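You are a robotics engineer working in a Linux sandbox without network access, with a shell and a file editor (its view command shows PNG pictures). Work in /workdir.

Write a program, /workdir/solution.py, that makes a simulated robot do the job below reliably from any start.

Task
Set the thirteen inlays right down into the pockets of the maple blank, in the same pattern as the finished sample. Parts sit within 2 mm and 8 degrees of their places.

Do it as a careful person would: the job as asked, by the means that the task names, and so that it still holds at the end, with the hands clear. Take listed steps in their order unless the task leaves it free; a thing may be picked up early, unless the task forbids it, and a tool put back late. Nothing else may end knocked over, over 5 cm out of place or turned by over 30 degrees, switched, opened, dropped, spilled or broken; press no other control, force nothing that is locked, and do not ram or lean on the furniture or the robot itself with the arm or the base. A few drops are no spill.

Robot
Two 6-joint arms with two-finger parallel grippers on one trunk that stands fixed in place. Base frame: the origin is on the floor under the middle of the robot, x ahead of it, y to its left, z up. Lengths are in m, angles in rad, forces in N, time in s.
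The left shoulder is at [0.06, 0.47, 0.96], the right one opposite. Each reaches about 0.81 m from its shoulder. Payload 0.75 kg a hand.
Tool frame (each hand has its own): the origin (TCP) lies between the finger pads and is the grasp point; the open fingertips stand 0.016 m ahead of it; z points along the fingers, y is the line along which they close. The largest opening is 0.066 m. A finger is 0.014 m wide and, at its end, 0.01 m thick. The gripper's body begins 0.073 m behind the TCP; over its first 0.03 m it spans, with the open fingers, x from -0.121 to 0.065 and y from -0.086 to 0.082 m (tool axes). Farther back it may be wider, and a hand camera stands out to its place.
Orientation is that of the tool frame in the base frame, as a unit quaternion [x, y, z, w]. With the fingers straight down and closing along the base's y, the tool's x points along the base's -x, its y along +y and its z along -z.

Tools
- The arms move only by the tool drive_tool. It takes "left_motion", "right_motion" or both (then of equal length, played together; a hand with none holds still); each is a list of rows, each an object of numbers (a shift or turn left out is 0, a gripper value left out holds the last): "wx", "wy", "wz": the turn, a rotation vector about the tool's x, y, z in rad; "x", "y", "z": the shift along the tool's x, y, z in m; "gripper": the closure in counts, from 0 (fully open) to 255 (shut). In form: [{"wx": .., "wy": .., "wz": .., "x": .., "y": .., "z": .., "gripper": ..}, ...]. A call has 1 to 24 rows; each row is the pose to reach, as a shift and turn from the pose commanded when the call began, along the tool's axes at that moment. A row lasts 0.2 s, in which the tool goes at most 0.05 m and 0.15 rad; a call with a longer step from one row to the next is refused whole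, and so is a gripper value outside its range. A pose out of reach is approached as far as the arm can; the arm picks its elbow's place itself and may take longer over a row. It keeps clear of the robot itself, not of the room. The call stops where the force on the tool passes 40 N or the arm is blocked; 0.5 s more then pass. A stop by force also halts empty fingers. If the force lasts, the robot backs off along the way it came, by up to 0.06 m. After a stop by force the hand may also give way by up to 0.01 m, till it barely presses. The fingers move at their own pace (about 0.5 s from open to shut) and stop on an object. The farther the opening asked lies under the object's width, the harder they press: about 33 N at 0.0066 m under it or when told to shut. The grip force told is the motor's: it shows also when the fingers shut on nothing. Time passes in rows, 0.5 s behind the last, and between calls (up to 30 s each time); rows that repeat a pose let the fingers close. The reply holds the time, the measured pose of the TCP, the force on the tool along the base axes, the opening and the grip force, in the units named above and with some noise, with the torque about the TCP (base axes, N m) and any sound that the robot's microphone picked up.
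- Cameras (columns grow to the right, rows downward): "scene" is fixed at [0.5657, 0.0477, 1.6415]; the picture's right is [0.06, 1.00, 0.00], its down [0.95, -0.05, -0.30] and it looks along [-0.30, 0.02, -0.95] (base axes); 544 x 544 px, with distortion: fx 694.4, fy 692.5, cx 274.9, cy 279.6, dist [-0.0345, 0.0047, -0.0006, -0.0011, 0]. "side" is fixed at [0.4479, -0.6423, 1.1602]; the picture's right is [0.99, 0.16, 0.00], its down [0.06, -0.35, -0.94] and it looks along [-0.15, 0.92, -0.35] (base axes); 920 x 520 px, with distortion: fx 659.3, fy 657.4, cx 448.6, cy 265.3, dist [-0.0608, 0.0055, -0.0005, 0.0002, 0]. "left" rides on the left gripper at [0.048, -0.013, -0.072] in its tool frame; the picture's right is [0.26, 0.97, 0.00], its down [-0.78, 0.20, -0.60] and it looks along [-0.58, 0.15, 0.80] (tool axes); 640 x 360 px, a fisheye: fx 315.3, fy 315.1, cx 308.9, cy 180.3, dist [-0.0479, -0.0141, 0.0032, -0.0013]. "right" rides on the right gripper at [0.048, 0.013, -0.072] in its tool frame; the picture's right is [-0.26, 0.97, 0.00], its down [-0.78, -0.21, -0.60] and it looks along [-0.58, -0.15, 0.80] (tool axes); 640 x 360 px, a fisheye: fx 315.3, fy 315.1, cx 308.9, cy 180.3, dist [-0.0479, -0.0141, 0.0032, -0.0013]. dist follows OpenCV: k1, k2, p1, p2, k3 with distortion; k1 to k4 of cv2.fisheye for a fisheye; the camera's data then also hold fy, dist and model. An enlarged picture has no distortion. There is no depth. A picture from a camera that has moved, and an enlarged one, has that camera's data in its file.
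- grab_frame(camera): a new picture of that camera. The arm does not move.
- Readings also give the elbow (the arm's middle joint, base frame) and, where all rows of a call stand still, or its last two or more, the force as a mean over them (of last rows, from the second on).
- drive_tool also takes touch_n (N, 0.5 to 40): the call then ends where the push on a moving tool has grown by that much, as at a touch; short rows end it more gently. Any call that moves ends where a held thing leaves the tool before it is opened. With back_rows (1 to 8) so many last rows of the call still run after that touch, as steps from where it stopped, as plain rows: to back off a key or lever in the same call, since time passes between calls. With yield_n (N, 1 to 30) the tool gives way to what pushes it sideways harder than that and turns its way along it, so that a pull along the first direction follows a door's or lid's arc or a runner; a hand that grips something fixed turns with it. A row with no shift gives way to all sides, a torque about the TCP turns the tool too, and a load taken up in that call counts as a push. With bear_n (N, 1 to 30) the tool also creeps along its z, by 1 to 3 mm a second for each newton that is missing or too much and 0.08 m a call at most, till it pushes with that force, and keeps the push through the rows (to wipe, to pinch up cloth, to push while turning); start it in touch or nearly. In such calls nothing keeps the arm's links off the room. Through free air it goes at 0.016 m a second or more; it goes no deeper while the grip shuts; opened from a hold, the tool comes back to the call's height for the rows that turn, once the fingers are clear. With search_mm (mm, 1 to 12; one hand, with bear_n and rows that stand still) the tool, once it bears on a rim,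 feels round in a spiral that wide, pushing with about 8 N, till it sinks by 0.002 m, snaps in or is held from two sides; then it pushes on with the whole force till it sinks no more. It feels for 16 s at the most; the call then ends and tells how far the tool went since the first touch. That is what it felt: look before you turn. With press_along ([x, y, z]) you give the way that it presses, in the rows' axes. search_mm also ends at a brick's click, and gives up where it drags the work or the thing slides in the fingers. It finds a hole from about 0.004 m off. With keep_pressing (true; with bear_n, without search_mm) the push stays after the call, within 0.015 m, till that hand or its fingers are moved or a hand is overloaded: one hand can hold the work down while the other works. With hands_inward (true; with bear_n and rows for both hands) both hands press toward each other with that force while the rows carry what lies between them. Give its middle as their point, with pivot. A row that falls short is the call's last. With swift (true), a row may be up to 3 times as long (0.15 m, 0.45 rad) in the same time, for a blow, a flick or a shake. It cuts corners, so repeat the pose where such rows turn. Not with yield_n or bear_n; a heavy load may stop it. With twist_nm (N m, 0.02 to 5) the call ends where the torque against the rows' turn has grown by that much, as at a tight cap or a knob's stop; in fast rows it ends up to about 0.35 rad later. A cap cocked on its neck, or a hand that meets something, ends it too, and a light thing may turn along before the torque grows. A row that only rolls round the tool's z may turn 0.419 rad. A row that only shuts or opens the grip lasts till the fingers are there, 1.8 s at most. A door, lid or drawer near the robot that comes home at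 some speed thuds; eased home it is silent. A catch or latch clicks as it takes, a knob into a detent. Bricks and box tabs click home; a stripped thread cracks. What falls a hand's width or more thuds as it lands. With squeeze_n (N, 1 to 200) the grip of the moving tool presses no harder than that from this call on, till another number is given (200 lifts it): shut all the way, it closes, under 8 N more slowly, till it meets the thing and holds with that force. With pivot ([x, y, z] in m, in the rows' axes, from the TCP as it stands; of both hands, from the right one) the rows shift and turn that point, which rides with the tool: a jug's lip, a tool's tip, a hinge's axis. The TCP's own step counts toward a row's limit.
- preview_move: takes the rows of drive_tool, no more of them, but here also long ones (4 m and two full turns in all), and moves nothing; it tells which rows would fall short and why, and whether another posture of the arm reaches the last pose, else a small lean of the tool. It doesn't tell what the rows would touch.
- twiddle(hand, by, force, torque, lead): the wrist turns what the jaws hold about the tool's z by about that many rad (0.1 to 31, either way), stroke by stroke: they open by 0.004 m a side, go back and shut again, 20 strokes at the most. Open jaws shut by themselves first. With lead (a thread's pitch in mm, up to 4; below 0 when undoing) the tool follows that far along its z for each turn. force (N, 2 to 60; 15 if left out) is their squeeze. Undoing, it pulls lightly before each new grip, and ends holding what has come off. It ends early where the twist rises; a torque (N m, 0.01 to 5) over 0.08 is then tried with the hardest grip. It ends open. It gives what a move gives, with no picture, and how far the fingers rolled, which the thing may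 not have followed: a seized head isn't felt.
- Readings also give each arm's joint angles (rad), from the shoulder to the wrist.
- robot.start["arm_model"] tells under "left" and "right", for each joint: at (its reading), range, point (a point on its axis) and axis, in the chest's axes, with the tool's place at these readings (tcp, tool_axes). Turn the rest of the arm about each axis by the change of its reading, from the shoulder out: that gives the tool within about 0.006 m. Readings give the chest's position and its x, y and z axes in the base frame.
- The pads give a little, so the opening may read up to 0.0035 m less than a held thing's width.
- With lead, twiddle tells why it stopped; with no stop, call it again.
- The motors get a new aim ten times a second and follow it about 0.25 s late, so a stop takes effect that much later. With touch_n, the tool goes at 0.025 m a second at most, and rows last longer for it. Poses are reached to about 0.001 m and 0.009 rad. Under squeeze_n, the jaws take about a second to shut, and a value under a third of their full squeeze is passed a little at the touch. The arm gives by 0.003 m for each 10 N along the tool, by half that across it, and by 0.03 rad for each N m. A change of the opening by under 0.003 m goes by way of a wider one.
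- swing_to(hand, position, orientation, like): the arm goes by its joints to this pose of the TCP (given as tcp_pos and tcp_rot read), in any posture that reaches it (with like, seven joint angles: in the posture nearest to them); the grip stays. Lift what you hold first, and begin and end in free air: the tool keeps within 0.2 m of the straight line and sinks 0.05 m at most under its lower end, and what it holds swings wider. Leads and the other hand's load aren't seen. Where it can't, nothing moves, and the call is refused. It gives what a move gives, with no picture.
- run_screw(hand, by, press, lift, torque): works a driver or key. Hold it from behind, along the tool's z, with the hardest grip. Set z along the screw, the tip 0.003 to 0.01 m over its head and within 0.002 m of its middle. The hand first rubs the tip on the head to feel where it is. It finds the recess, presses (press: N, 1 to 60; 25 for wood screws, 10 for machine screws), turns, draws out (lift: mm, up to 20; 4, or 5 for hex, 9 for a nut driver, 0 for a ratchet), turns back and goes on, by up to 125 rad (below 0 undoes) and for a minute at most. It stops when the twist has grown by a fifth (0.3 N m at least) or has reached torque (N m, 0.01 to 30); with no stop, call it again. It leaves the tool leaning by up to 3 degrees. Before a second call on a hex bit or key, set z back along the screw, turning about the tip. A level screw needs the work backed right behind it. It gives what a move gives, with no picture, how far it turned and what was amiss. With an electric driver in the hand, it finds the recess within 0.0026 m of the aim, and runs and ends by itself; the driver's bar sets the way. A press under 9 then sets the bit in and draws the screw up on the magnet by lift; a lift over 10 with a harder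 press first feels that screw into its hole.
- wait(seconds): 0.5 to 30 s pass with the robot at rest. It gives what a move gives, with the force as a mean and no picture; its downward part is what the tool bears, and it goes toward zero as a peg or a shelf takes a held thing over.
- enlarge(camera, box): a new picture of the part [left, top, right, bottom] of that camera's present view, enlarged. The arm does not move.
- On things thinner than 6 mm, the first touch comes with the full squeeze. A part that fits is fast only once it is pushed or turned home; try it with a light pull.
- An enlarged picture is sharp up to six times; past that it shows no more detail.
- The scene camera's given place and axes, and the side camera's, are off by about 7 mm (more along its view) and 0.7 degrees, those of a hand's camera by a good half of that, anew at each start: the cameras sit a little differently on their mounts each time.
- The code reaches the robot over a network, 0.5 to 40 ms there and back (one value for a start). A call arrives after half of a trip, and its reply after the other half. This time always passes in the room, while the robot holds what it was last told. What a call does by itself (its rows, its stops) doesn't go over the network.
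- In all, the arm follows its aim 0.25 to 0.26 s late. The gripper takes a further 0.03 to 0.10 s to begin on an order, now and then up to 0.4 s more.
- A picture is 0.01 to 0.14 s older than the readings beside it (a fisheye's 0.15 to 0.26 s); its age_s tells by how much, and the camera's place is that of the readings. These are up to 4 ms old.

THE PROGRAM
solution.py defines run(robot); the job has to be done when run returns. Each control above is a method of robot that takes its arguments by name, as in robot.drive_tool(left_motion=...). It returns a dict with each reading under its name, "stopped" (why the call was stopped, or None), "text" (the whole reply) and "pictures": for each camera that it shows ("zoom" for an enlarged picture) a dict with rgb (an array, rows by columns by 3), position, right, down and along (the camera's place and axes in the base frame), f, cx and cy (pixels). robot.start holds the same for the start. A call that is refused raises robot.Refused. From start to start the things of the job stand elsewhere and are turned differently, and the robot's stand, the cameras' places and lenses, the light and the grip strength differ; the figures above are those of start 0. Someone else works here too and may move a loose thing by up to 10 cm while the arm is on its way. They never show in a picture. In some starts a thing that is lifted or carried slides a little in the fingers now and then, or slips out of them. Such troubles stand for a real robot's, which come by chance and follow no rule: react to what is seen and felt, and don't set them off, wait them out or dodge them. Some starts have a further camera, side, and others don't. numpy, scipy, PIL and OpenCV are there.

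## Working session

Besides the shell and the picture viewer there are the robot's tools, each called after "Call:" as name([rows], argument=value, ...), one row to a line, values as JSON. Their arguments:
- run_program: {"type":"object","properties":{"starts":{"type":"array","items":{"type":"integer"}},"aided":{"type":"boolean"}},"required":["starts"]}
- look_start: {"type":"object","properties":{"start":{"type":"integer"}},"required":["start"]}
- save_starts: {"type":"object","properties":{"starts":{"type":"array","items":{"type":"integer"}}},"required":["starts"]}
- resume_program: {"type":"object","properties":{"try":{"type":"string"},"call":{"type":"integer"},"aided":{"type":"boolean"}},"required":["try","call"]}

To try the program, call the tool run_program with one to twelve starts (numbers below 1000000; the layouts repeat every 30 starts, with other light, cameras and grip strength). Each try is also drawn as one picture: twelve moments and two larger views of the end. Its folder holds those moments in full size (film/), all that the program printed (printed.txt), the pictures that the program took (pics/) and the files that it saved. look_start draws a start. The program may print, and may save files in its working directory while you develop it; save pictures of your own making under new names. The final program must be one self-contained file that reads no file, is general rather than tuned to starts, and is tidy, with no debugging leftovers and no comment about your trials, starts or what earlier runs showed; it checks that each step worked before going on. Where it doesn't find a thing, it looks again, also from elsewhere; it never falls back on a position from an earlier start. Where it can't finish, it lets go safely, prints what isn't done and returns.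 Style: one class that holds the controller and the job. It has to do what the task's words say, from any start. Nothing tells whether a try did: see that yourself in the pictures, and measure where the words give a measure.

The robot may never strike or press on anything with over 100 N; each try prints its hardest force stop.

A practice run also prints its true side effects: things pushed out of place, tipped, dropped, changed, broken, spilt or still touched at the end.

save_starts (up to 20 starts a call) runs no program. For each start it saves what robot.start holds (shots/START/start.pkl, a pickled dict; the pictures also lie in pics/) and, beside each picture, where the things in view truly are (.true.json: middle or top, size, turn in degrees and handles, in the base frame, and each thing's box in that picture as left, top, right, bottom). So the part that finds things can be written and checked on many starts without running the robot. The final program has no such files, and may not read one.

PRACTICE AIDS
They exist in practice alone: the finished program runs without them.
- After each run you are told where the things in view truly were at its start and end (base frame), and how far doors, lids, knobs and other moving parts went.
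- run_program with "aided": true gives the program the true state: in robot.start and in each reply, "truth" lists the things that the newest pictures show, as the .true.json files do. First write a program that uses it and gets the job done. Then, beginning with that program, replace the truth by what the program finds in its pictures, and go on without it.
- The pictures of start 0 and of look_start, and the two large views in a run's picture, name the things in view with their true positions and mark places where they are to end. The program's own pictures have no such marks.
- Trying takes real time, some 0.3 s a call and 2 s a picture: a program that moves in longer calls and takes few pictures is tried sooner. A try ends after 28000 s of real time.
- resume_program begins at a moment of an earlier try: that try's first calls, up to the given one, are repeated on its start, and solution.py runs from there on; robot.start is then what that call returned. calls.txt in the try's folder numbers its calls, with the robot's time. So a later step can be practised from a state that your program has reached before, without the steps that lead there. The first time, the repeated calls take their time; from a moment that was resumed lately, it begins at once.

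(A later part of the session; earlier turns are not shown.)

View /tmp/m.png

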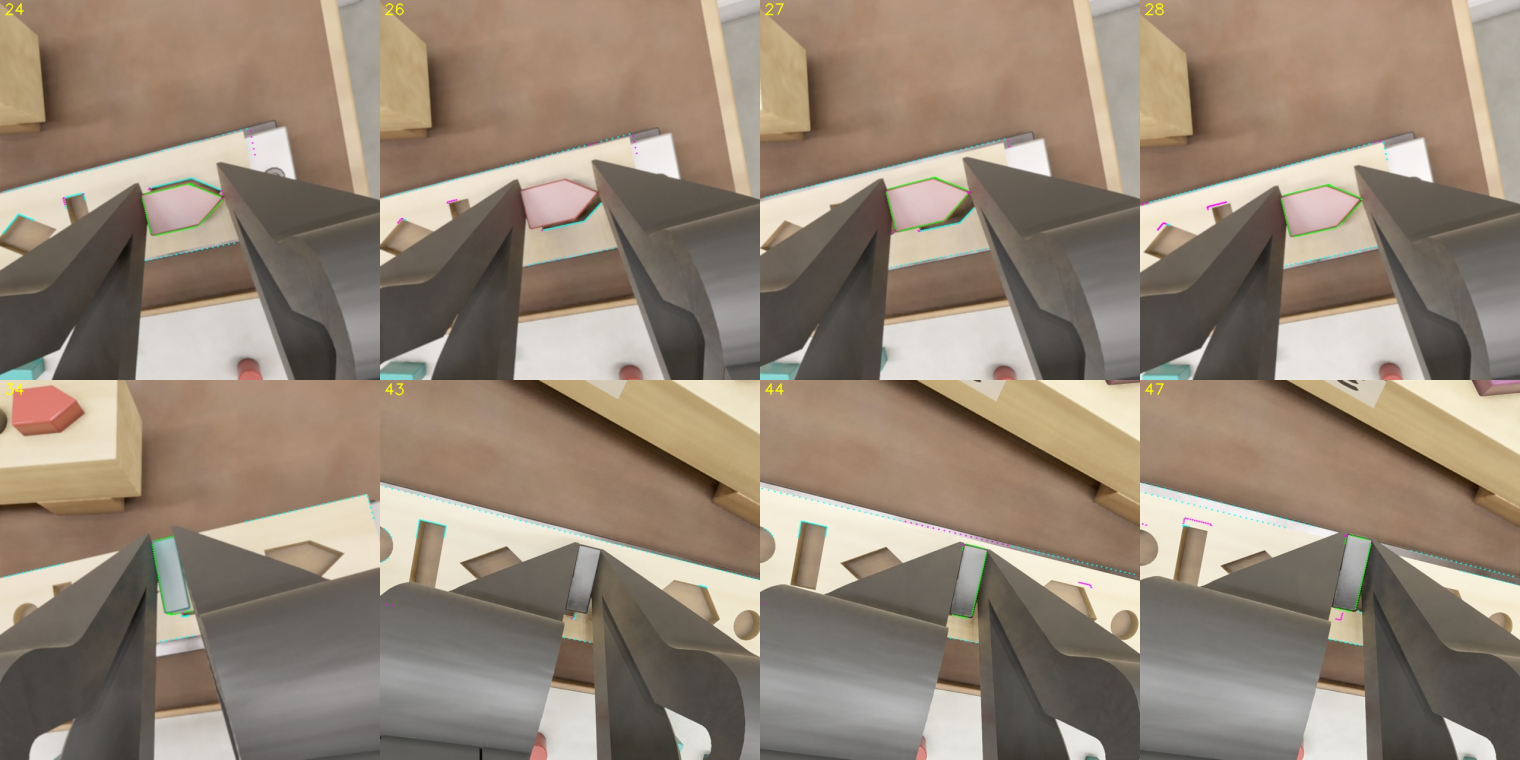

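```bash
cd /workdir && ls && wc src/*.py && cat src/a_geom.py src/b_things.py
```

```text
cal1.pkl
dev.py
dry.py
ed.py
exp
kin.py
layouts.pkl
lg.sh
mk.sh
mont.py
pics
runs
shots
solution.py
src
src_old
start0
t1.py
t10.py
t11.py
t12.py
t13.py
t14.py
t15.py
t16.py
t17.py
t18.py
t19.py
t2.py
t20.py
t21.py
t22.py
t3.py
t4.py
t5.py
t6.py
t7.py
t8.py
t9.py
v.py
  195   902  7298 src/a_geom.py
   27   238  1507 src/b_things.py
  365  2485 20306 src/c_vision.py
  109   747  5285 src/d_arm.py
  147   987  7059 src/e_plan.py
  988  6607 56928 src/m_job.py
 1831 11966 98383 total
"""Sets thirteen inlays into the pockets of the maple blank, in the pattern of the sample.

Lengths are in metres and angles in radians; a pose is a 4 x 4 matrix. The hand frame is the tool
frame moved forward to the fingertips. The blank's frame lies in the middle of its top face, with y
along the row of pockets. An inlay's frame lies in its middle, with the axes it has when it is set.
"""
import itertools
from types import SimpleNamespace as Record

import cv2
import numpy as np
from scipy import ndimage
from scipy.spatial.transform import Rotation

cv2.setNumThreads(1)

MM = 0.001
DEG = np.pi / 180
UP = np.array([0.0, 0.0, 1.0])


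# ---------------------------------------------------------------- poses

def unit(v):
    v = np.asarray(v, float)
    return v / np.maximum(np.linalg.norm(v, axis=-1, keepdims=True), 1e-12)


def pose(rotation=np.eye(3), place=(0, 0, 0)):
    out = np.eye(4)
    out[:3, :3], out[:3, 3] = rotation, place
    return out


def shift(*place):
    return pose(place=np.hstack(place))


def turn(vector):
    return pose(cv2.Rodrigues(np.asarray(vector, float))[0])


def about(axis, angle):
    return turn(np.eye(3)['xyz'.index(axis)] * angle)


def inverse(a):
    return pose(a[:3, :3].T, -a[:3, :3].T @ a[:3, 3])


def carry(a, points):
    return np.asarray(points) @ a[:3, :3].T + a[:3, 3]


def twist(a):
    """The shift and the rotation vector of a pose, as six numbers."""
    return np.r_[a[:3, 3], Rotation.from_matrix(a[:3, :3]).as_rotvec()]


def untwist(six):
    return shift(six[:3]) @ turn(six[3:])


def gap(a, b):
    """Shift and turn, along the base axes, that take pose a to pose b."""
    return np.r_[b[:3, 3] - a[:3, 3], Rotation.from_matrix(b[:3, :3] @ a[:3, :3].T).as_rotvec()]


def moved(a, six):
    """Pose a, shifted and turned about its own origin along the base axes."""
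    return pose(turn(six[3:])[:3, :3] @ a[:3, :3], a[:3, 3] + six[:3])


def scatter(shift_sd, turn_sd):
    """The variance of a pose that is known this well."""
    return np.diag(np.r_[np.ones(3) * shift_sd, np.ones(3) * turn_sd] ** 2)


def spread(shift_sd, turn_sd):
    """The information on a pose that is known this well."""
    return np.linalg.inv(scatter(shift_sd, turn_sd))


# ---------------------------------------------------------------- solids

def ring(radius, count=36):
    angles = np.arange(count) * 2 * np.pi / count
    return radius * np.c_[np.cos(angles), np.sin(angles)]


def side_normals(outline):
    along = unit(np.roll(outline, -1, 0) - outline)
    return np.c_[along[:, 1], -along[:, 0]]


def grown(outline, by):
    """A convex, counter-clockwise outline with each side moved outward."""
    after = side_normals(outline)
    before = np.roll(after, 1, 0)
    return outline + by * (before + after) / (1 + (before * after).sum(1))[:, None]


def beads(a, b, step):
    count = max(1, int(np.linalg.norm(b - a) / step))
    return a + (b - a) * ((np.arange(count) + 0.5) / count)[:, None]


def frustum(low, high, radius=0.0, step=0.7 * MM):
    """A convex solid between two matching polygons, its edges rounded, with points along its edges."""
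    count, corners = len(low), np.vstack([low, high])
    after = np.roll(np.arange(count), -1)
    anchors = np.vstack([low, low[:1], high[:1]])
    normals = unit(np.vstack([np.cross(low[after] - low, high - low),
                              np.cross(low[1] - low[0], low[2] - low[1]),
                              np.cross(high[1] - high[0], high[2] - high[1])]))
    normals *= np.sign(((anchors - corners.mean(0)) * normals).sum(1))[:, None]
    rows = []
    for i, k in enumerate(after):
        for a, b, faces in ((low[i], low[k], (i, count)), (high[i], high[k], (i, count + 1)),
                            (low[k], high[k], (i, k))):
            rows += [np.r_[point, unit(b - a), normals[faces[0]], normals[faces[1]]] for point in beads(a, b, step)]
    points, tangents, first, second = np.split(np.array(rows), 4, axis=1)
    return Record(corners=corners, normals=normals, levels=(anchors * normals).sum(1) + radius, radius=radius,
                  points=points, tangents=tangents, first=first, second=second)


def prism(outline, bottom, top, radius=0.0, step=0.7 * MM):
    core = grown(outline, -radius)
    ones = np.ones(len(core))
    return frustum(np.c_[core, ones * (bottom + radius)], np.c_[core, ones * (top - radius)], radius, step)


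def rectangle(half_x, half_y):
    return np.array([[half_x, -half_y], [half_x, half_y], [-half_x, half_y], [-half_x, -half_y]])


def clearance(solid, at, points):
    """How far each point lies outside the solid (below zero: inside)."""
    return (carry(inverse(at), points) @ solid.normals.T - solid.levels).max(-1)


def hidden(points, eye, bodies, margin=0.0):
    """Which points one of the bodies, pairs of a solid and its pose, hides from the eye."""
    out = np.zeros(len(points), bool)
    for solid, at in bodies:
        back = inverse(at)
        start = carry(back, eye) @ solid.normals.T - solid.levels - margin
        rate = carry(back, points) @ solid.normals.T - solid.levels - margin - start
        crossing = -start / np.where(np.abs(rate) < 1e-12, 1e-12, rate)
        enters = np.where(rate < 0, crossing, 0).max(1)
        leaves = np.where(rate >= 0, crossing, 1).min(1)
        out |= np.maximum(enters, 0) < np.minimum(leaves, 1)
    return out


def visible_edges(solid, eye, creases=True):
    """The edges that an eye, given in the solid's frame, sees: its outline and, less sharply, its creases."""
    view = unit(eye - solid.points)
    first, second = (solid.first * view).sum(1), (solid.second * view).sum(1)
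    rim = first * second < 0
    sharp = (solid.first * solid.second).sum(1) < 0.9
    keep = rim | (creases & sharp & (first > 0.1) & (second > 0.1))
    middle = unit(solid.first + solid.second)
    across = unit(np.cross(solid.tangents, view))
    across *= np.sign((across * middle).sum(1))[:, None]
    outward = np.where(rim[:, None], across, middle)
    return Record(points=(solid.points + outward * solid.radius)[keep], tangents=solid.tangents[keep],
                  outward=across[keep], brighter=np.zeros(keep.sum()), rim=rim[keep],
                  blur=np.where(rim, 0.05 * MM, 0.3 * MM)[keep])


def some(edges, keep):
    return Record(**{name: value[keep] for name, value in vars(edges).items()})


def placed(edges, at):
    turned = {name: getattr(edges, name) @ at[:3, :3].T for name in ('tangents', 'outward')}
    return Record(**{**vars(edges), **turned, 'points': carry(at, edges.points)})


def joined(parts):
    return Record(**{name: np.concatenate([getattr(part, name) for part in parts]) for name in vars(parts[0])})


def flat_edges(outline, brighter, blur, step=0.7 * MM):
    """The edges of an outline in the plane z = 0; brighter is 1 where the outside is the brighter side."""
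    rows = [np.r_[point, 0, unit(b - a), 0, normal, 0]
            for a, b, normal in zip(outline, np.roll(outline, -1, 0), side_normals(outline))
            for point in beads(a, b, step)]
    points, tangents, outward = np.split(np.array(rows), 3, axis=1)
    ones = np.ones(len(points))
    return Record(points=points, tangents=tangents, outward=outward, brighter=ones * brighter, rim=ones > 0,
                  blur=ones * blur)


# ---------------------------------------------------------------- the things of the job

TABLE, BOARD_HEIGHT, BLANK_HEIGHT, SAMPLE_HEIGHT = 0.740, 0.747, 0.788, 0.808
THICKNESS = 13 * MM
OUTLINES = {
    'dot': ring(6 * MM),
    'bar': rectangle(11 * MM, 4 * MM),
    'diamond': np.array([[9, 0], [0, 14], [-9, 0], [0, -14]]) * MM,
    'lozenge': np.array([[11, -7], [11, 7], [0, 16], [-11, 7], [-11, -7], [0, -16]]) * MM,
    'arrow': np.array([[7, -13], [7, 3], [0, 13], [-7, 3], [-7, -13]]) * MM,
}
SOLIDS = {shape: prism(outline, -THICKNESS / 2, THICKNESS / 2, 0.4 * MM) if shape == 'dot' else
          prism(grown(outline, -0.1 * MM), -THICKNESS / 2, THICKNESS / 2, 0.85 * MM) for shape, outline in OUTLINES.items()}
HALF_ROW = [('dot', 29), ('bar', 46), ('diamond', 71), ('bar', 96), ('dot', 113), ('arrow', 139)]
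POCKETS = ([(shape, shift(0, -y * MM, 0) @ about('z', np.pi)) for shape, y in HALF_ROW[::-1]]
           + [('lozenge', pose())] + [(shape, shift(0, y * MM, 0)) for shape, y in HALF_ROW])
POCKET_PLAY = 0.3 * MM
POCKET_DEPTH = 5 * MM
BLANK_TOP = rectangle(19 * MM, 165 * MM)
POCKET_EDGES = [placed(flat_edges(grown(OUTLINES[shape], POCKET_PLAY), 1, 0.03 * MM), at) for shape, at in POCKETS]
BLANK_EDGES = flat_edges(BLANK_TOP, 0, 0.1 * MM, 2 * MM)
BLANK_EDGES.rim[:] = False
SEATS = [at @ shift(0, 0, THICKNESS / 2 - POCKET_DEPTH) for _, at in POCKETS]
SAMPLE_BODY = prism(rectangle(24 * MM, 170 * MM), TABLE - SAMPLE_HEIGHT, 0, step=1.0)
BOARD_OUTLINE = rectangle(41 * MM, 180 * MM)
```

```bash
cd /workdir && cat src/c_vision.py src/d_arm.py
```

```text
# ---------------------------------------------------------------- pictures

def developed(rgb, f, centre, at):
    """A pinhole picture with its colours in Lab and their gradients."""
    lab = cv2.GaussianBlur(cv2.cvtColor(rgb.astype(np.float32) / 255, cv2.COLOR_RGB2Lab), (0, 0), 0.8)
    return Record(rgb=rgb, lab=lab, f=f, centre=centre, at=at, bodies=[], free=rgb.any(-1),
                  slope_x=cv2.Sobel(lab, -1, 1, 0, scale=0.125), slope_y=cv2.Sobel(lab, -1, 0, 1, scale=0.125))


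def camera_pose(shot):
    return pose(Rotation.from_matrix(np.c_[shot['right'], shot['down'], shot['along']]).as_matrix(), shot['position'])


def as_picture(shot):
    return developed(shot['rgb'], shot['f'], np.array([shot['cx'], shot['cy']]) - 0.5, camera_pose(shot))


def stitched(shots):
    """One picture from several enlargements of the same view."""
    f = min(shot['f'] for shot in shots)
    corners = np.array([(np.array([(0, 0), shot['rgb'].shape[1::-1]]) - [shot['cx'], shot['cy']]) * f / shot['f']
                        for shot in shots])
    origin = corners[:, 0].min(0)
    size = np.ceil(corners[:, 1].max(0) - origin).astype(int)
    rgb = np.zeros((size[1], size[0], 3), np.uint8)
    for shot, corner in zip(shots, corners[:, 0]):
        scale = f / shot['f']
        warp = np.c_[np.eye(2) * scale, corner - origin + (scale - 1) / 2]
        cv2.warpAffine(shot['rgb'], warp, size.tolist(), rgb, borderMode=cv2.BORDER_TRANSPARENT)
    return developed(rgb, f, -origin - 0.5, camera_pose(shots[0]))


def coarser(picture, f):
    scale = min(1.0, f / picture.f)
    rgb = cv2.resize(picture.rgb, None, fx=scale, fy=scale, interpolation=cv2.INTER_AREA)
    return developed(rgb, picture.f * scale, (picture.centre + 0.5) * scale - 0.5, picture.at)


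def project(picture, seen):
    """Pixels of points that are given in the camera's frame."""
    return picture.f * seen[..., :2] / np.maximum(seen[..., 2:], 1e-4) + picture.centre


def pixels(picture, points):
    return project(picture, carry(inverse(picture.at), points))


def on_plane(picture, pixel, height):
    ray = np.concatenate([(pixel - picture.centre) / picture.f, np.ones_like(pixel[..., :1])], -1)
    ray = ray @ picture.at[:3, :3].T
    return picture.at[:3, 3] + ray * (height - picture.at[2, 3]) / ray[..., 2:]


def inside(picture, pixel, border=3):
    return ((pixel > border) & (pixel < np.array(picture.rgb.shape[1::-1]) - 1 - border)).all(-1)


def sample(image, pixel):
    grid = np.clip(pixel, -1e4, 1e4).astype(np.float32).reshape(len(pixel), -1, 2)
    values = cv2.remap(image, grid, None, cv2.INTER_LINEAR, borderMode=cv2.BORDER_REPLICATE)
    return values.reshape(pixel.shape[:-1] + image.shape[2:])


def pixel_steps(picture, seen, directions):
    return picture.f * (directions[:, :2] - seen[:, :2] * directions[:, 2:] / seen[:, 2:]) / seen[:, 2:]


def edge_normals(picture, edges):
    """Unit normals in the picture, pointing outward, of edges given in the camera's frame."""
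    along = unit(pixel_steps(picture, edges.points, edges.tangents))
    normals = np.c_[along[:, 1], -along[:, 0]]
    outward = (normals * pixel_steps(picture, edges.points, edges.outward)).sum(1)
    return normals * np.where(outward < 0, -1, 1)[:, None]


def edge_strength(picture, pixel, normals, brighter):
    """How clearly, from 0 to 1, and how steeply the colour changes along the normals at these pixels."""
    dx, dy = sample(picture.slope_x, pixel), sample(picture.slope_y, pixel)
    nx, ny = normals[:, None, :1], normals[:, None, 1:]
    across, along = dx * nx + dy * ny, dx * ny - dy * nx
    steep = np.linalg.norm(across, axis=-1) * (across[..., 0] * brighter[:, None] >= 0)
    net = np.maximum(steep - np.linalg.norm(along, axis=-1), 0) ** 2
    return net / (net + 1.0), steep


def fit_pose(picture, guess, edges_for, prior, reaches, centre=None):
    """Fits a model's edges to a picture, starting from its guessed pose in the camera's frame.

    edges_for(pose) gives the visible edges in the model's frame. prior is the information on the pose round
    centre (or the guess), in the model's frame. Each of reaches is one round's search width. The result holds the
    pose, the information that the picture gave, and the share of the edge points that lie on an edge.
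    """
    centre = guess if centre is None else centre
    fit = Record(at=guess, information=np.zeros((6, 6)), support=0.0, count=0, evidence=0.0)
    for reach in reaches:
        edges = edges_for(fit.at)
        edges = some(edges, inside(picture, project(picture, carry(fit.at, edges.points))))
        if len(edges.points) < 8:
            return Record(at=guess, information=np.zeros((6, 6)), support=0.0, count=0, evidence=0.0)
        seen = placed(edges, fit.at)
        start, normals = project(picture, seen.points), edge_normals(picture, seen)
        scale = picture.f / seen.points[:, 2]
        width = int(np.clip(reach * np.median(scale), 4, 70))
        offsets = np.arange(-width - 1, width + 2.0)
        places = start[:, None] + offsets[:, None] * normals[:, None]
        clear, steep = edge_strength(picture, places, normals, edges.brighter)
        before, here, after = steep[:, :-2], steep[:, 1:-1], steep[:, 2:]
        peaks = clear[:, 1:-1] * ((here > before) & (here >= after))
        best = np.argsort(-peaks * here, axis=1)[:, :5]
        found = offsets[1:-1] + np.clip(0.5 * (after - before) / np.maximum(2 * here - before - after, 1e-6), -1, 1)
        found, peaks = np.take_along_axis(found, best, 1), np.take_along_axis(peaks, best, 1)
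        noise = np.hypot(0.6, edges.blur * scale)
        lengths = np.linalg.norm(np.cross(seen.tangents, unit(seen.points)), axis=1)
        for slack in width * np.array([0.5, 0.35, 0.25, 0.17, 0.12, 0.08, 0.05]):
            points = carry(fit.at, edges.points)
            misses = found - ((project(picture, points) - start) * normals).sum(1)[:, None]
            sd = np.hypot(noise, slack)
            shares = peaks * np.exp(-0.5 * (misses / (1.5 * sd[:, None])) ** 2)
            total = shares.sum(1)
            miss = (shares * misses).sum(1) / (total + 1e-12)
            weight = lengths * total / (total + 0.25) / sd ** 2 / 4
            pull = np.c_[normals, -(normals * points[:, :2]).sum(1) / points[:, 2]] * picture.f / points[:, 2:]
            pull = pull @ fit.at[:3, :3]
            rows = np.c_[pull, np.cross(edges.points, pull)]
            fit.information = rows.T @ (rows * weight[:, None])
            away = twist(inverse(centre) @ fit.at)
            fit.at = fit.at @ untwist(np.linalg.solve(fit.information + prior, rows.T @ (weight * miss) - prior @ away))
        fit.edges, fit.hits = edges, (peaks * np.exp(-0.5 * (misses / (2 * noise[:, None])) ** 2)).max(1)
        fit.misses = miss / scale
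        fit.count = lengths[edges.rim].sum()
        fit.support = (fit.hits * lengths)[edges.rim].sum() / max(fit.count, 1)
        fit.evidence = ((fit.hits - np.where(edges.rim, 0.45, 0.3)) * lengths).sum()
    return fit


def slide(picture, guesses, edges_for, reach, grain=0.4 * MM):
    """The best of the guessed poses, in the camera's frame, each moved by up to reach across the view."""
    depth = max(guesses[0][2, 3], 0.05)
    coarse = coarser(picture, depth / grain)
    steps = np.arange(-np.ceil(reach * coarse.f / depth), reach * coarse.f / depth + 1)
    offsets = np.stack(np.meshgrid(steps, steps), -1).reshape(-1, 2)
    best_score, best = 0.0, guesses[0]
    for guess in guesses:
        edges = placed(edges_for(guess), guess)
        edges = some(edges, inside(coarse, project(coarse, edges.points), 0))
        edges = some(edges, slice(None, None, 1 + len(edges.points) // 120))
        if len(edges.points) < 8:
            continue
        clear, _ = edge_strength(coarse, project(coarse, edges.points)[:, None] + offsets,
                                 edge_normals(coarse, edges), edges.brighter)
        scores = clear.mean(0) * (1 - 0.1 * (offsets ** 2).sum(1) / steps[0] ** 2)
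        if scores.max() > best_score:
            best_score, best = scores.max(), shift(offsets[scores.argmax()] * depth / coarse.f, 0) @ guess
    return best


def plan_view(picture, image, frame, half, step):
    """The image as it would look straight down on the plane z = 0 of frame; rows run along x, columns along y."""
    x, y = (np.arange(-h, h + step / 2, step) for h in half)
    seen = inverse(picture.at) @ frame
    lens = np.array([[picture.f, 0, picture.centre[0]], [0, picture.f, picture.centre[1]], [0, 0, 1]])
    warp = lens @ seen[:3, [0, 1, 3]] @ np.array([[0, step, x[0]], [step, 0, y[0]], [0, 0, 1]])
    return cv2.warpPerspective(image, warp, (len(y), len(x)), flags=cv2.INTER_LINEAR | cv2.WARP_INVERSE_MAP)


def blank_template(step):
    """Bright wood with dark pockets, as weights that sum to nothing."""
    fine = 0.25 * MM
    half = np.ceil(BLANK_TOP.max(0) / step) * step - 2 * step
    size = np.round((2 * half + step) / step).astype(int)
    image = np.ones(size * int(round(step / fine)), np.float32)
    for shape, at in POCKETS:
        outline = OUTLINES[shape] @ at[:2, :2].T + at[:2, 3]
        cv2.fillPoly(image, [np.round((outline + half + step / 2) / fine)[:, ::-1].astype(np.int32)], 0)
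    image = cv2.resize(image, size[::-1].tolist(), interpolation=cv2.INTER_AREA)
    return image - image.mean()


def contrast(picture, size):
    """How much brighter each pixel is than its surroundings, clipped."""
    light = picture.lab[..., 0]
    out = np.clip((cv2.GaussianBlur(light, (0, 0), size / 8) - cv2.GaussianBlur(light, (0, 0), size)) / 12, -1, 1)
    return out * picture.free


def match_row(picture, image, frame, search, turns, step=2 * MM, template=blank_template(2 * MM)):
    """The best match for the row of pockets in the plane of frame, within search of it and for these turns."""
    half = (np.array(template.shape) - 1) / 2 * step + np.round(np.array(search) / step) * step
    image, matches = image.astype(np.float32), []
    for turned in (frame @ about('z', angle) for angle in turns):
        scores = cv2.matchTemplate(plan_view(picture, image, turned, half, step), template, cv2.TM_CCORR)
        best = np.array(np.unravel_index(scores.argmax(), scores.shape)) - (np.array(scores.shape) - 1) / 2
        matches.append((scores.max() / np.abs(template).sum(), turned @ shift(best * step, 0)))
    return max(matches, key=lambda match: match[0])


def block(picture, bodies):
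    """Notes bodies, pairs of a solid and its pose, that stand in the way of the view."""
    mask = picture.free.astype(np.uint8)
    for solid, at in bodies:
        hull = cv2.convexHull(np.clip(pixels(picture, carry(at, solid.corners)), -1e4, 1e4).astype(np.int32))
        cv2.fillConvexPoly(mask, hull, 0)
        cv2.polylines(mask, [hull], True, 0, 1 + int(picture.f * 0.015))
    picture.bodies, picture.free = picture.bodies + bodies, mask > 0


# ---------------------------------------------------------------- telling inlays in a picture

COLOURS = ('red', 'black', 'teal', 'purple')


def paint(picture, colour, dark=0.72):
    """From 0 to 1, how much each pixel has the colour; black is grey and darker than that share of white."""
    red, green, blue = cv2.split(np.log(cv2.GaussianBlur(picture.rgb.astype(np.float32), (0, 0), 1.0) + 10))
    warm, cool = red - green, blue - green
    if colour == 'red':
        margin = np.minimum(np.minimum(warm - 0.25, cool + 0.36 * warm), 0.08 + 0.1 * warm - cool)
    elif colour == 'teal':
        margin = np.minimum(-0.18 - warm, 0.25 - np.abs(cool))
    elif colour == 'purple':
        margin = np.minimum(warm - 0.08, cool - 0.25 * warm - 0.02)
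    else:
        white = np.percentile(green[::8, ::8], 97)
        margin = np.minimum(0.17 - np.hypot(warm - 0.01, cool + 0.02), 0.5 * (white + np.log(dark) - green))
    return np.clip(0.5 + margin / 0.08, 0, 1).astype(np.float32)


def blobs(mask, grain):
    """The outlines of the patches in a mask that are at least grain pixels thick and touch no border."""
    disc = cv2.getStructuringElement(cv2.MORPH_ELLIPSE, (int(grain) | 1,) * 2)
    mask = cv2.morphologyEx(mask.astype(np.uint8), cv2.MORPH_CLOSE, np.ones((1 | int(grain / 3),) * 2, np.uint8))
    outlines, tree = cv2.findContours(cv2.morphologyEx(mask, cv2.MORPH_OPEN, disc), cv2.RETR_CCOMP,
                                      cv2.CHAIN_APPROX_SIMPLE)
    return [outline[:, 0].astype(np.float32) for outline, links in zip(outlines, tree[0] if outlines else ())
            if links[3] < 0 and outline.min() > 0 and (outline.max(0) < np.array(mask.shape[::-1]) - 1).all()]


def upper_corners(solid, turns):
    """Which corners belong to a face that looks upward; only those faces show their own colour."""
    on_face = solid.corners @ solid.normals.T > solid.levels - solid.radius - 1e-6
    upward = turns[..., 2, :] @ solid.normals.T
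    return (upward >= np.minimum(0.55, upward.max(-1, keepdims=True))) @ on_face.T


def attitudes(shape):
    """The turns in which an inlay may lie: on one of its faces, or leaning on something."""
    solid, is_round = SOLIDS[shape], shape == 'dot'
    faces = [-UP] + [np.r_[normal, 0] for normal in side_normals(OUTLINES[shape])[:1 if is_round else None]]
    leans = [[np.sin(tilt) * np.cos(way), np.sin(tilt) * np.sin(way), -np.cos(tilt)]
             for tilt in np.arange(15, 80, 12) * DEG
             for way in np.linspace(0, 2 * np.pi, 1 if is_round else int(24 * np.sin(tilt)), endpoint=False)]
    downs = np.array(faces + leans)
    tips = Rotation.from_rotvec(unit(np.cross(downs, -UP)) * np.arccos(-downs[:, 2:])).as_matrix()
    spins = Rotation.from_rotvec(np.arange(36)[:, None] * UP * np.pi / 18).as_matrix()
    turns = (spins @ tips[:, None]).reshape(-1, 3, 3)
    return Record(turns=turns, resting=np.repeat(np.arange(len(downs)) < len(faces), len(spins)),
                  corners=np.einsum('kij,cj->cki', turns, solid.corners), upper=upper_corners(solid, turns).T)


ATTITUDES = {shape: attitudes(shape) for shape in OUTLINES}
AROUND = unit([way for way in itertools.product((-1, 0, 1), repeat=3) if any(way)])


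def guesses_for(picture, outline, place, shape):
    """Poses near place in which the inlay, or its upper faces, would have about this outline in the picture."""
    seen, ways, lying = carry(inverse(picture.at), place), ring(1, 20), ATTITUDES[shape]
    directions = ways @ pixel_steps(picture, np.tile(seen, (3, 1)), picture.at[:3, :3]).T
    lengths = np.linalg.norm(directions, axis=1)
    reaches = (((outline - project(picture, seen)) @ ways.T).max(0) + 0.5) / lengths - 0.4 * MM
    directions /= lengths[:, None]
    extents, guesses = lying.corners @ directions.T, []
    for extent in (extents.max(0), np.where(lying.upper[..., None], extents, -1).max(0)):
        shifts = (reaches - extent) @ np.linalg.pinv(directions, 1e-3).T
        misses = reaches - extent - shifts @ directions.T
        costs = np.sqrt(misses.var(1) + 0.4 * misses.mean(1) ** 2)
        for resting in (True, False):
            among, kept = np.flatnonzero(lying.resting == resting), []
            for k in among[np.argsort(costs[among])[:60]]:
                form = (lying.corners[:, k] @ AROUND.T).max(0)
                if len(kept) < 3 and all(np.abs(form - other).max() > 2 * MM for other in kept):
                    kept.append(form)
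                    guesses.append(Record(shape=shape, at=pose(lying.turns[k], place + shifts[k]), resting=resting,
                                          cost=costs[k] + 0.15 * MM * (not resting)))
    return guesses


def in_frame(matrix, rotation):
    """The information or variance of a pose, turned from the outer axes into the axes of that pose."""
    both = np.kron(np.eye(2), rotation)
    return both.T @ matrix @ both


def fit_inlay(picture, shape, guess, prior, tint, reach=0.0, bottom=-np.inf):
    """Fits an inlay whose pose in the base frame is known to within reach, by its edges above the height bottom."""
    solid, camera, bodies = SOLIDS[shape], picture.at, picture.bodies

    def edges_for(at):
        edges = visible_edges(solid, inverse(at)[:3, 3])
        points = carry(camera @ at, edges.points)
        return some(edges, ~hidden(points, camera[:3, 3], bodies) & (points[:, 2] > bottom))

    centre = inverse(camera) @ guess
    start = slide(picture, [centre], edges_for, reach) if reach else centre
    fit = fit_pose(picture, start, edges_for, prior, [2 * MM, 1 * MM, 0.5 * MM], centre)
    fit.pose, fit.coloured, fit.merit = camera @ fit.at, 0.0, -np.inf
    if fit.count:
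        upper = carry(fit.pose, solid.corners[upper_corners(solid, fit.pose[:3, :3])])
        upper = np.vstack([upper.mean(0) + share * (upper - upper.mean(0)) for share in (0.25, 0.5, 0.75)])
        upper = upper[~hidden(upper, camera[:3, 3], bodies)]
        beside = carry(fit.pose, (fit.edges.points + 1.2 * MM * fit.edges.outward)[fit.edges.rim])
        fit.coloured = sample(tint, pixels(picture, upper)).mean() if len(upper) else 0.5
        fit.merit = fit.evidence + fit.count * 0.5 * (fit.coloured - 1 - sample(tint, pixels(picture, beside)).mean())
    return fit


def along_view(picture, at):
    """The variance of a fitted pose along the line of sight, where only its apparent size tells."""
    ray = np.r_[unit(carry(inverse(at), picture.at[:3, 3])), 0, 0, 0]
    return np.outer(ray, ray) * (2.5 * MM) ** 2


def refit_inlay(picture, inlay, guess, variance, reach, bottom=-np.inf):
    """Fits an inlay again and weighs the fit against the guess; the variances are in the inlay's frame."""
    prior = np.linalg.inv(variance + 4 * along_view(picture, guess))
    fit = fit_inlay(picture, inlay.shape, guess, prior, paint(picture, inlay.colour, 0.85), reach, bottom)
    noise = (np.linalg.inv(fit.information + spread(0.05, 0.5)) + along_view(picture, fit.pose)
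             + scatter(0.15 * MM, 1 * DEG))
    gain = variance @ np.linalg.inv(variance + noise)
    fit.pose, fit.variance = guess @ untwist(gain @ twist(inverse(guess) @ fit.pose)), variance - gain @ variance
    return fit


def find_inlays(picture, kinds, ground):
    """The inlays of these kinds, pairs of colour and shape, that a picture shows.

    ground(pixel) tells where the middle of an inlay seen at that pixel would be, or None for places to pass over,
    and whether it is even there, with nothing to lean on.
    """
    middle = on_plane(picture, np.array(picture.rgb.shape[1::-1]) / 2, TABLE)
    scale, found = picture.f / carry(inverse(picture.at), middle)[2], []
    for colour in sorted({colour for colour, _ in kinds}):
        for dark in (0.33, 0.5, 0.72, 0.85) if colour == 'black' else (0,):
            tint = paint(picture, colour, dark)
            for outline in blobs((tint > 0.5) & picture.free, 3 * MM * scale):
                place, even = ground((outline.min(0) + outline.max(0)) / 2)
                if place is None:
                    continue
                size = np.sqrt(cv2.contourArea(outline)) * carry(inverse(picture.at), place)[2] / picture.f
                guesses = [guess for kind, shape in kinds if kind == colour and 6.5 * MM < size < 40 * MM
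                           for guess in guesses_for(picture, outline, place, shape)]
                guesses.sort(key=lambda guess: guess.cost + 0.5 * MM * (even and not guess.resting))
                for guess in guesses[:12]:
                    if guess.cost < min(2 * guesses[0].cost + 0.6 * MM, 2 * MM):
                        tilt = 0.3 * DEG if guess.resting else 10 * DEG
                        prior = spread([20 * MM, 20 * MM, 3 * MM], [tilt, tilt, 10 * DEG])
                        fit = fit_inlay(picture, guess.shape, guess.at, in_frame(prior, guess.at[:3, :3]), tint)
                        fit.merit += (0.3 if even else 0.06) * fit.count * guess.resting
                        if fit.support > 0.5 and fit.coloured > 0.5:
                            found.append(Record(**vars(fit), colour=colour, shape=guess.shape, resting=guess.resting))
    best = []
    for inlay in sorted(found, key=lambda inlay: -inlay.merit):
        spot = pixels(picture, inlay.pose[:3, 3])
        if all(np.linalg.norm(spot - pixels(picture, other.pose[:3, 3])) > 10 * MM * scale for other in best):
            best.append(inlay)
    return best
# ---------------------------------------------------------------- the arms

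SIDES = ('left', 'right')
SHOULDERS = {'left': np.array([0.06, 0.47, 0.96]), 'right': np.array([0.06, -0.47, 0.96])}
JOINT_SIGNS = {'left': np.array([-1, 1, 1, -1, 1, -1]), 'right': np.ones(6)}
UPPER_ARM, FOREARM, HAND = np.array([0.06, 0, 0.3]), 0.3, np.array([0, 0, 0.216])
TCP = shift(0, 0, -0.016)
LINKS = [('z', np.zeros(3)), ('y', UPPER_ARM), ('y', UP * FOREARM), ('z', np.zeros(3)), ('y', np.zeros(3)),
         ('z', HAND)]
SAG = np.array([0, 22, -8, 0, 15, 0]) / 1000            # where the joints rest, relative to their command
STICTION = np.array([4.2, 12, 7, 2.2, 2.5, 5.2]) / 1000  # how far they trail it while they move
WIDEST = 66 * MM


def chain(side, joints):
    """The hand's pose, and the shift and turn of the hand for a radian of each joint."""
    at, axes, points = shift(SHOULDERS[side]), [], []
    for (axis, link), angle in zip(LINKS, joints):
        axes.append(at[:3, 'xyz'.index(axis)])
        points.append(at[:3, 3])
        at = at @ about(axis, angle) @ shift(link)
    return at, np.c_[np.cross(axes, at[:3, 3] - np.array(points)), axes].T


def hand_at(side, joints):
    return chain(side, joints)[0]


def joints_for(side, hands):
    """The joint angles, elbow up, for hand poses; an elbow angle near 0.2 means that the pose is out of reach."""
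    wrist = hands[..., :3, 3] - hands[..., :3, :3] @ HAND - SHOULDERS[side]
    upper, kink = np.linalg.norm(UPPER_ARM), np.arctan2(UPPER_ARM[0], UPPER_ARM[2])
    bend = np.arccos(np.clip(((wrist ** 2).sum(-1) - upper ** 2 - FOREARM ** 2) / (2 * upper * FOREARM), -1, 1))
    waist = np.arctan2(wrist[..., 1], wrist[..., 0])
    shoulder = (np.arctan2(np.hypot(wrist[..., 0], wrist[..., 1]), wrist[..., 2]) - kink
                - np.arctan2(FOREARM * np.sin(bend), upper + FOREARM * np.cos(bend)))
    elbow = bend + kink
    forearm = Rotation.from_euler('ZY', np.stack([waist, shoulder + elbow], -1)).as_matrix()
    rest = np.swapaxes(forearm, -1, -2) @ hands[..., :3, :3]
    return np.stack([waist, shoulder, elbow, np.arctan2(rest[..., 1, 2], rest[..., 0, 2]),
                     np.arccos(np.clip(rest[..., 2, 2], -1, 1)), np.arctan2(rest[..., 2, 1], -rest[..., 2, 0])], -1)


def strain(joints):
    """How near postures come to the joints' limits or to a straight elbow or wrist; infinite if too near."""
    hard = np.array([[-1.9, -1.2, 0.48, -2.8, 0.3, -2.85], [1.9, 1.19, 2.8, 2.8, 2.05, 2.85]])
    soft = np.array([[-1.6, -0.9, 0.92, -2.2, 0.55, -2.3], [1.6, 1.05, 2.5, 2.2, 1.8, 2.3]])
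    shares = np.maximum((joints[..., None, :] - soft) / (hard - soft), 0).max(-2)
    return np.where(shares.max(-1) < 1, 1.2 * (shares ** 2).sum(-1), np.inf)


def joints_to(side, joints, place):
    """The posture with the same wrist angles that brings the fingertips nearest to a place, above all in height."""
    joints = np.array(joints)
    for _ in range(8):
        at, rates = chain(side, joints)
        miss = place - at[:3, 3]
        step = np.linalg.solve(rates[:3, :3].T @ rates[:3, :3] + 1e-3 * np.eye(3), rates[:3, :3].T @ miss)
        joints[:3] += np.clip(step, -0.3, 0.3)
        joints[2] = max(joints[2], 0.45)
        if np.abs(miss).max() < 0.3 * MM:
            break
    at, rates = chain(side, joints)
    joints[1] += (place[2] - at[2, 3]) / rates[2, 1]
    return joints


def outward(side, at):
    """The level direction from the shoulder to a pose."""
    return unit((at[:3, 3] - SHOULDERS[side]) * [1, 1, 0])


def between(a, b, share):
    return moved(a, gap(a, b) * share)


def leaning(place, heading, lean):
    """A hand pose whose fingers point down and lean toward the heading, with the camera on the side behind."""
    return shift(place) @ about('z', heading) @ about('y', np.pi - lean)


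def wedge(sign):
    """A finger as it looks; its pad, which is what touches things, is blunter."""
    low = rectangle(5 * MM, 0.83 * MM) + [3.8 * MM, 0.83 * MM]
    high = rectangle(23 * MM, 12 * MM) + [3.8 * MM, 16.6 * MM]
    return frustum(np.c_[low * [1, sign], np.zeros(4)], np.c_[high * [1, sign], np.full(4, -54 * MM)], step=3 * MM)


FINGERS = {sign: wedge(sign) for sign in (-1, 1)}
FINGER_RIM = np.array([[14.6, 15.0, -30], [8.8, 1.65, 0], [8.8, 0, 0], [-1.2, 0, 0], [-16.4, 3.9, -45]]) * MM
PAD_HALF_WIDTH, PAD_THICKNESS = 7 * MM, 10 * MM
CAMERA_MOUNTS = {'left': untwist([0.0484, -0.0127, -0.088, -0.5438, -0.4184, 1.2642]),
                 'right': untwist([0.0484, 0.0127, -0.088, -0.4483, -0.5823, 1.7592])}


def fingers(hand, opening):
    return [(solid, hand @ shift(0, sign * opening / 2, 0)) for sign, solid in FINGERS.items()]


def finger_edges(opening):
    """The outline of the open fingertips, as the hand's camera sees it."""
    rows = []
    for sign in (-1, 1):
        rim = (FINGER_RIM + [0, opening / 2, 0]) * [1, sign, 1]
        for a, b, outward in zip(rim, rim[1:], ([1, 0, 0], [1, 0, 0], [0, -sign, 0], [0, -sign, 0])):
            rows += [np.r_[point, unit(b - a), outward] for point in beads(a, b, 0.4 * MM)]
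    points, tangents, outward = np.split(np.array(rows), 3, axis=1)
    ones = np.ones(len(points))
    return Record(points=points, tangents=tangents, outward=outward, brighter=ones, rim=ones > 0, blur=ones * 0.05 * MM)
```

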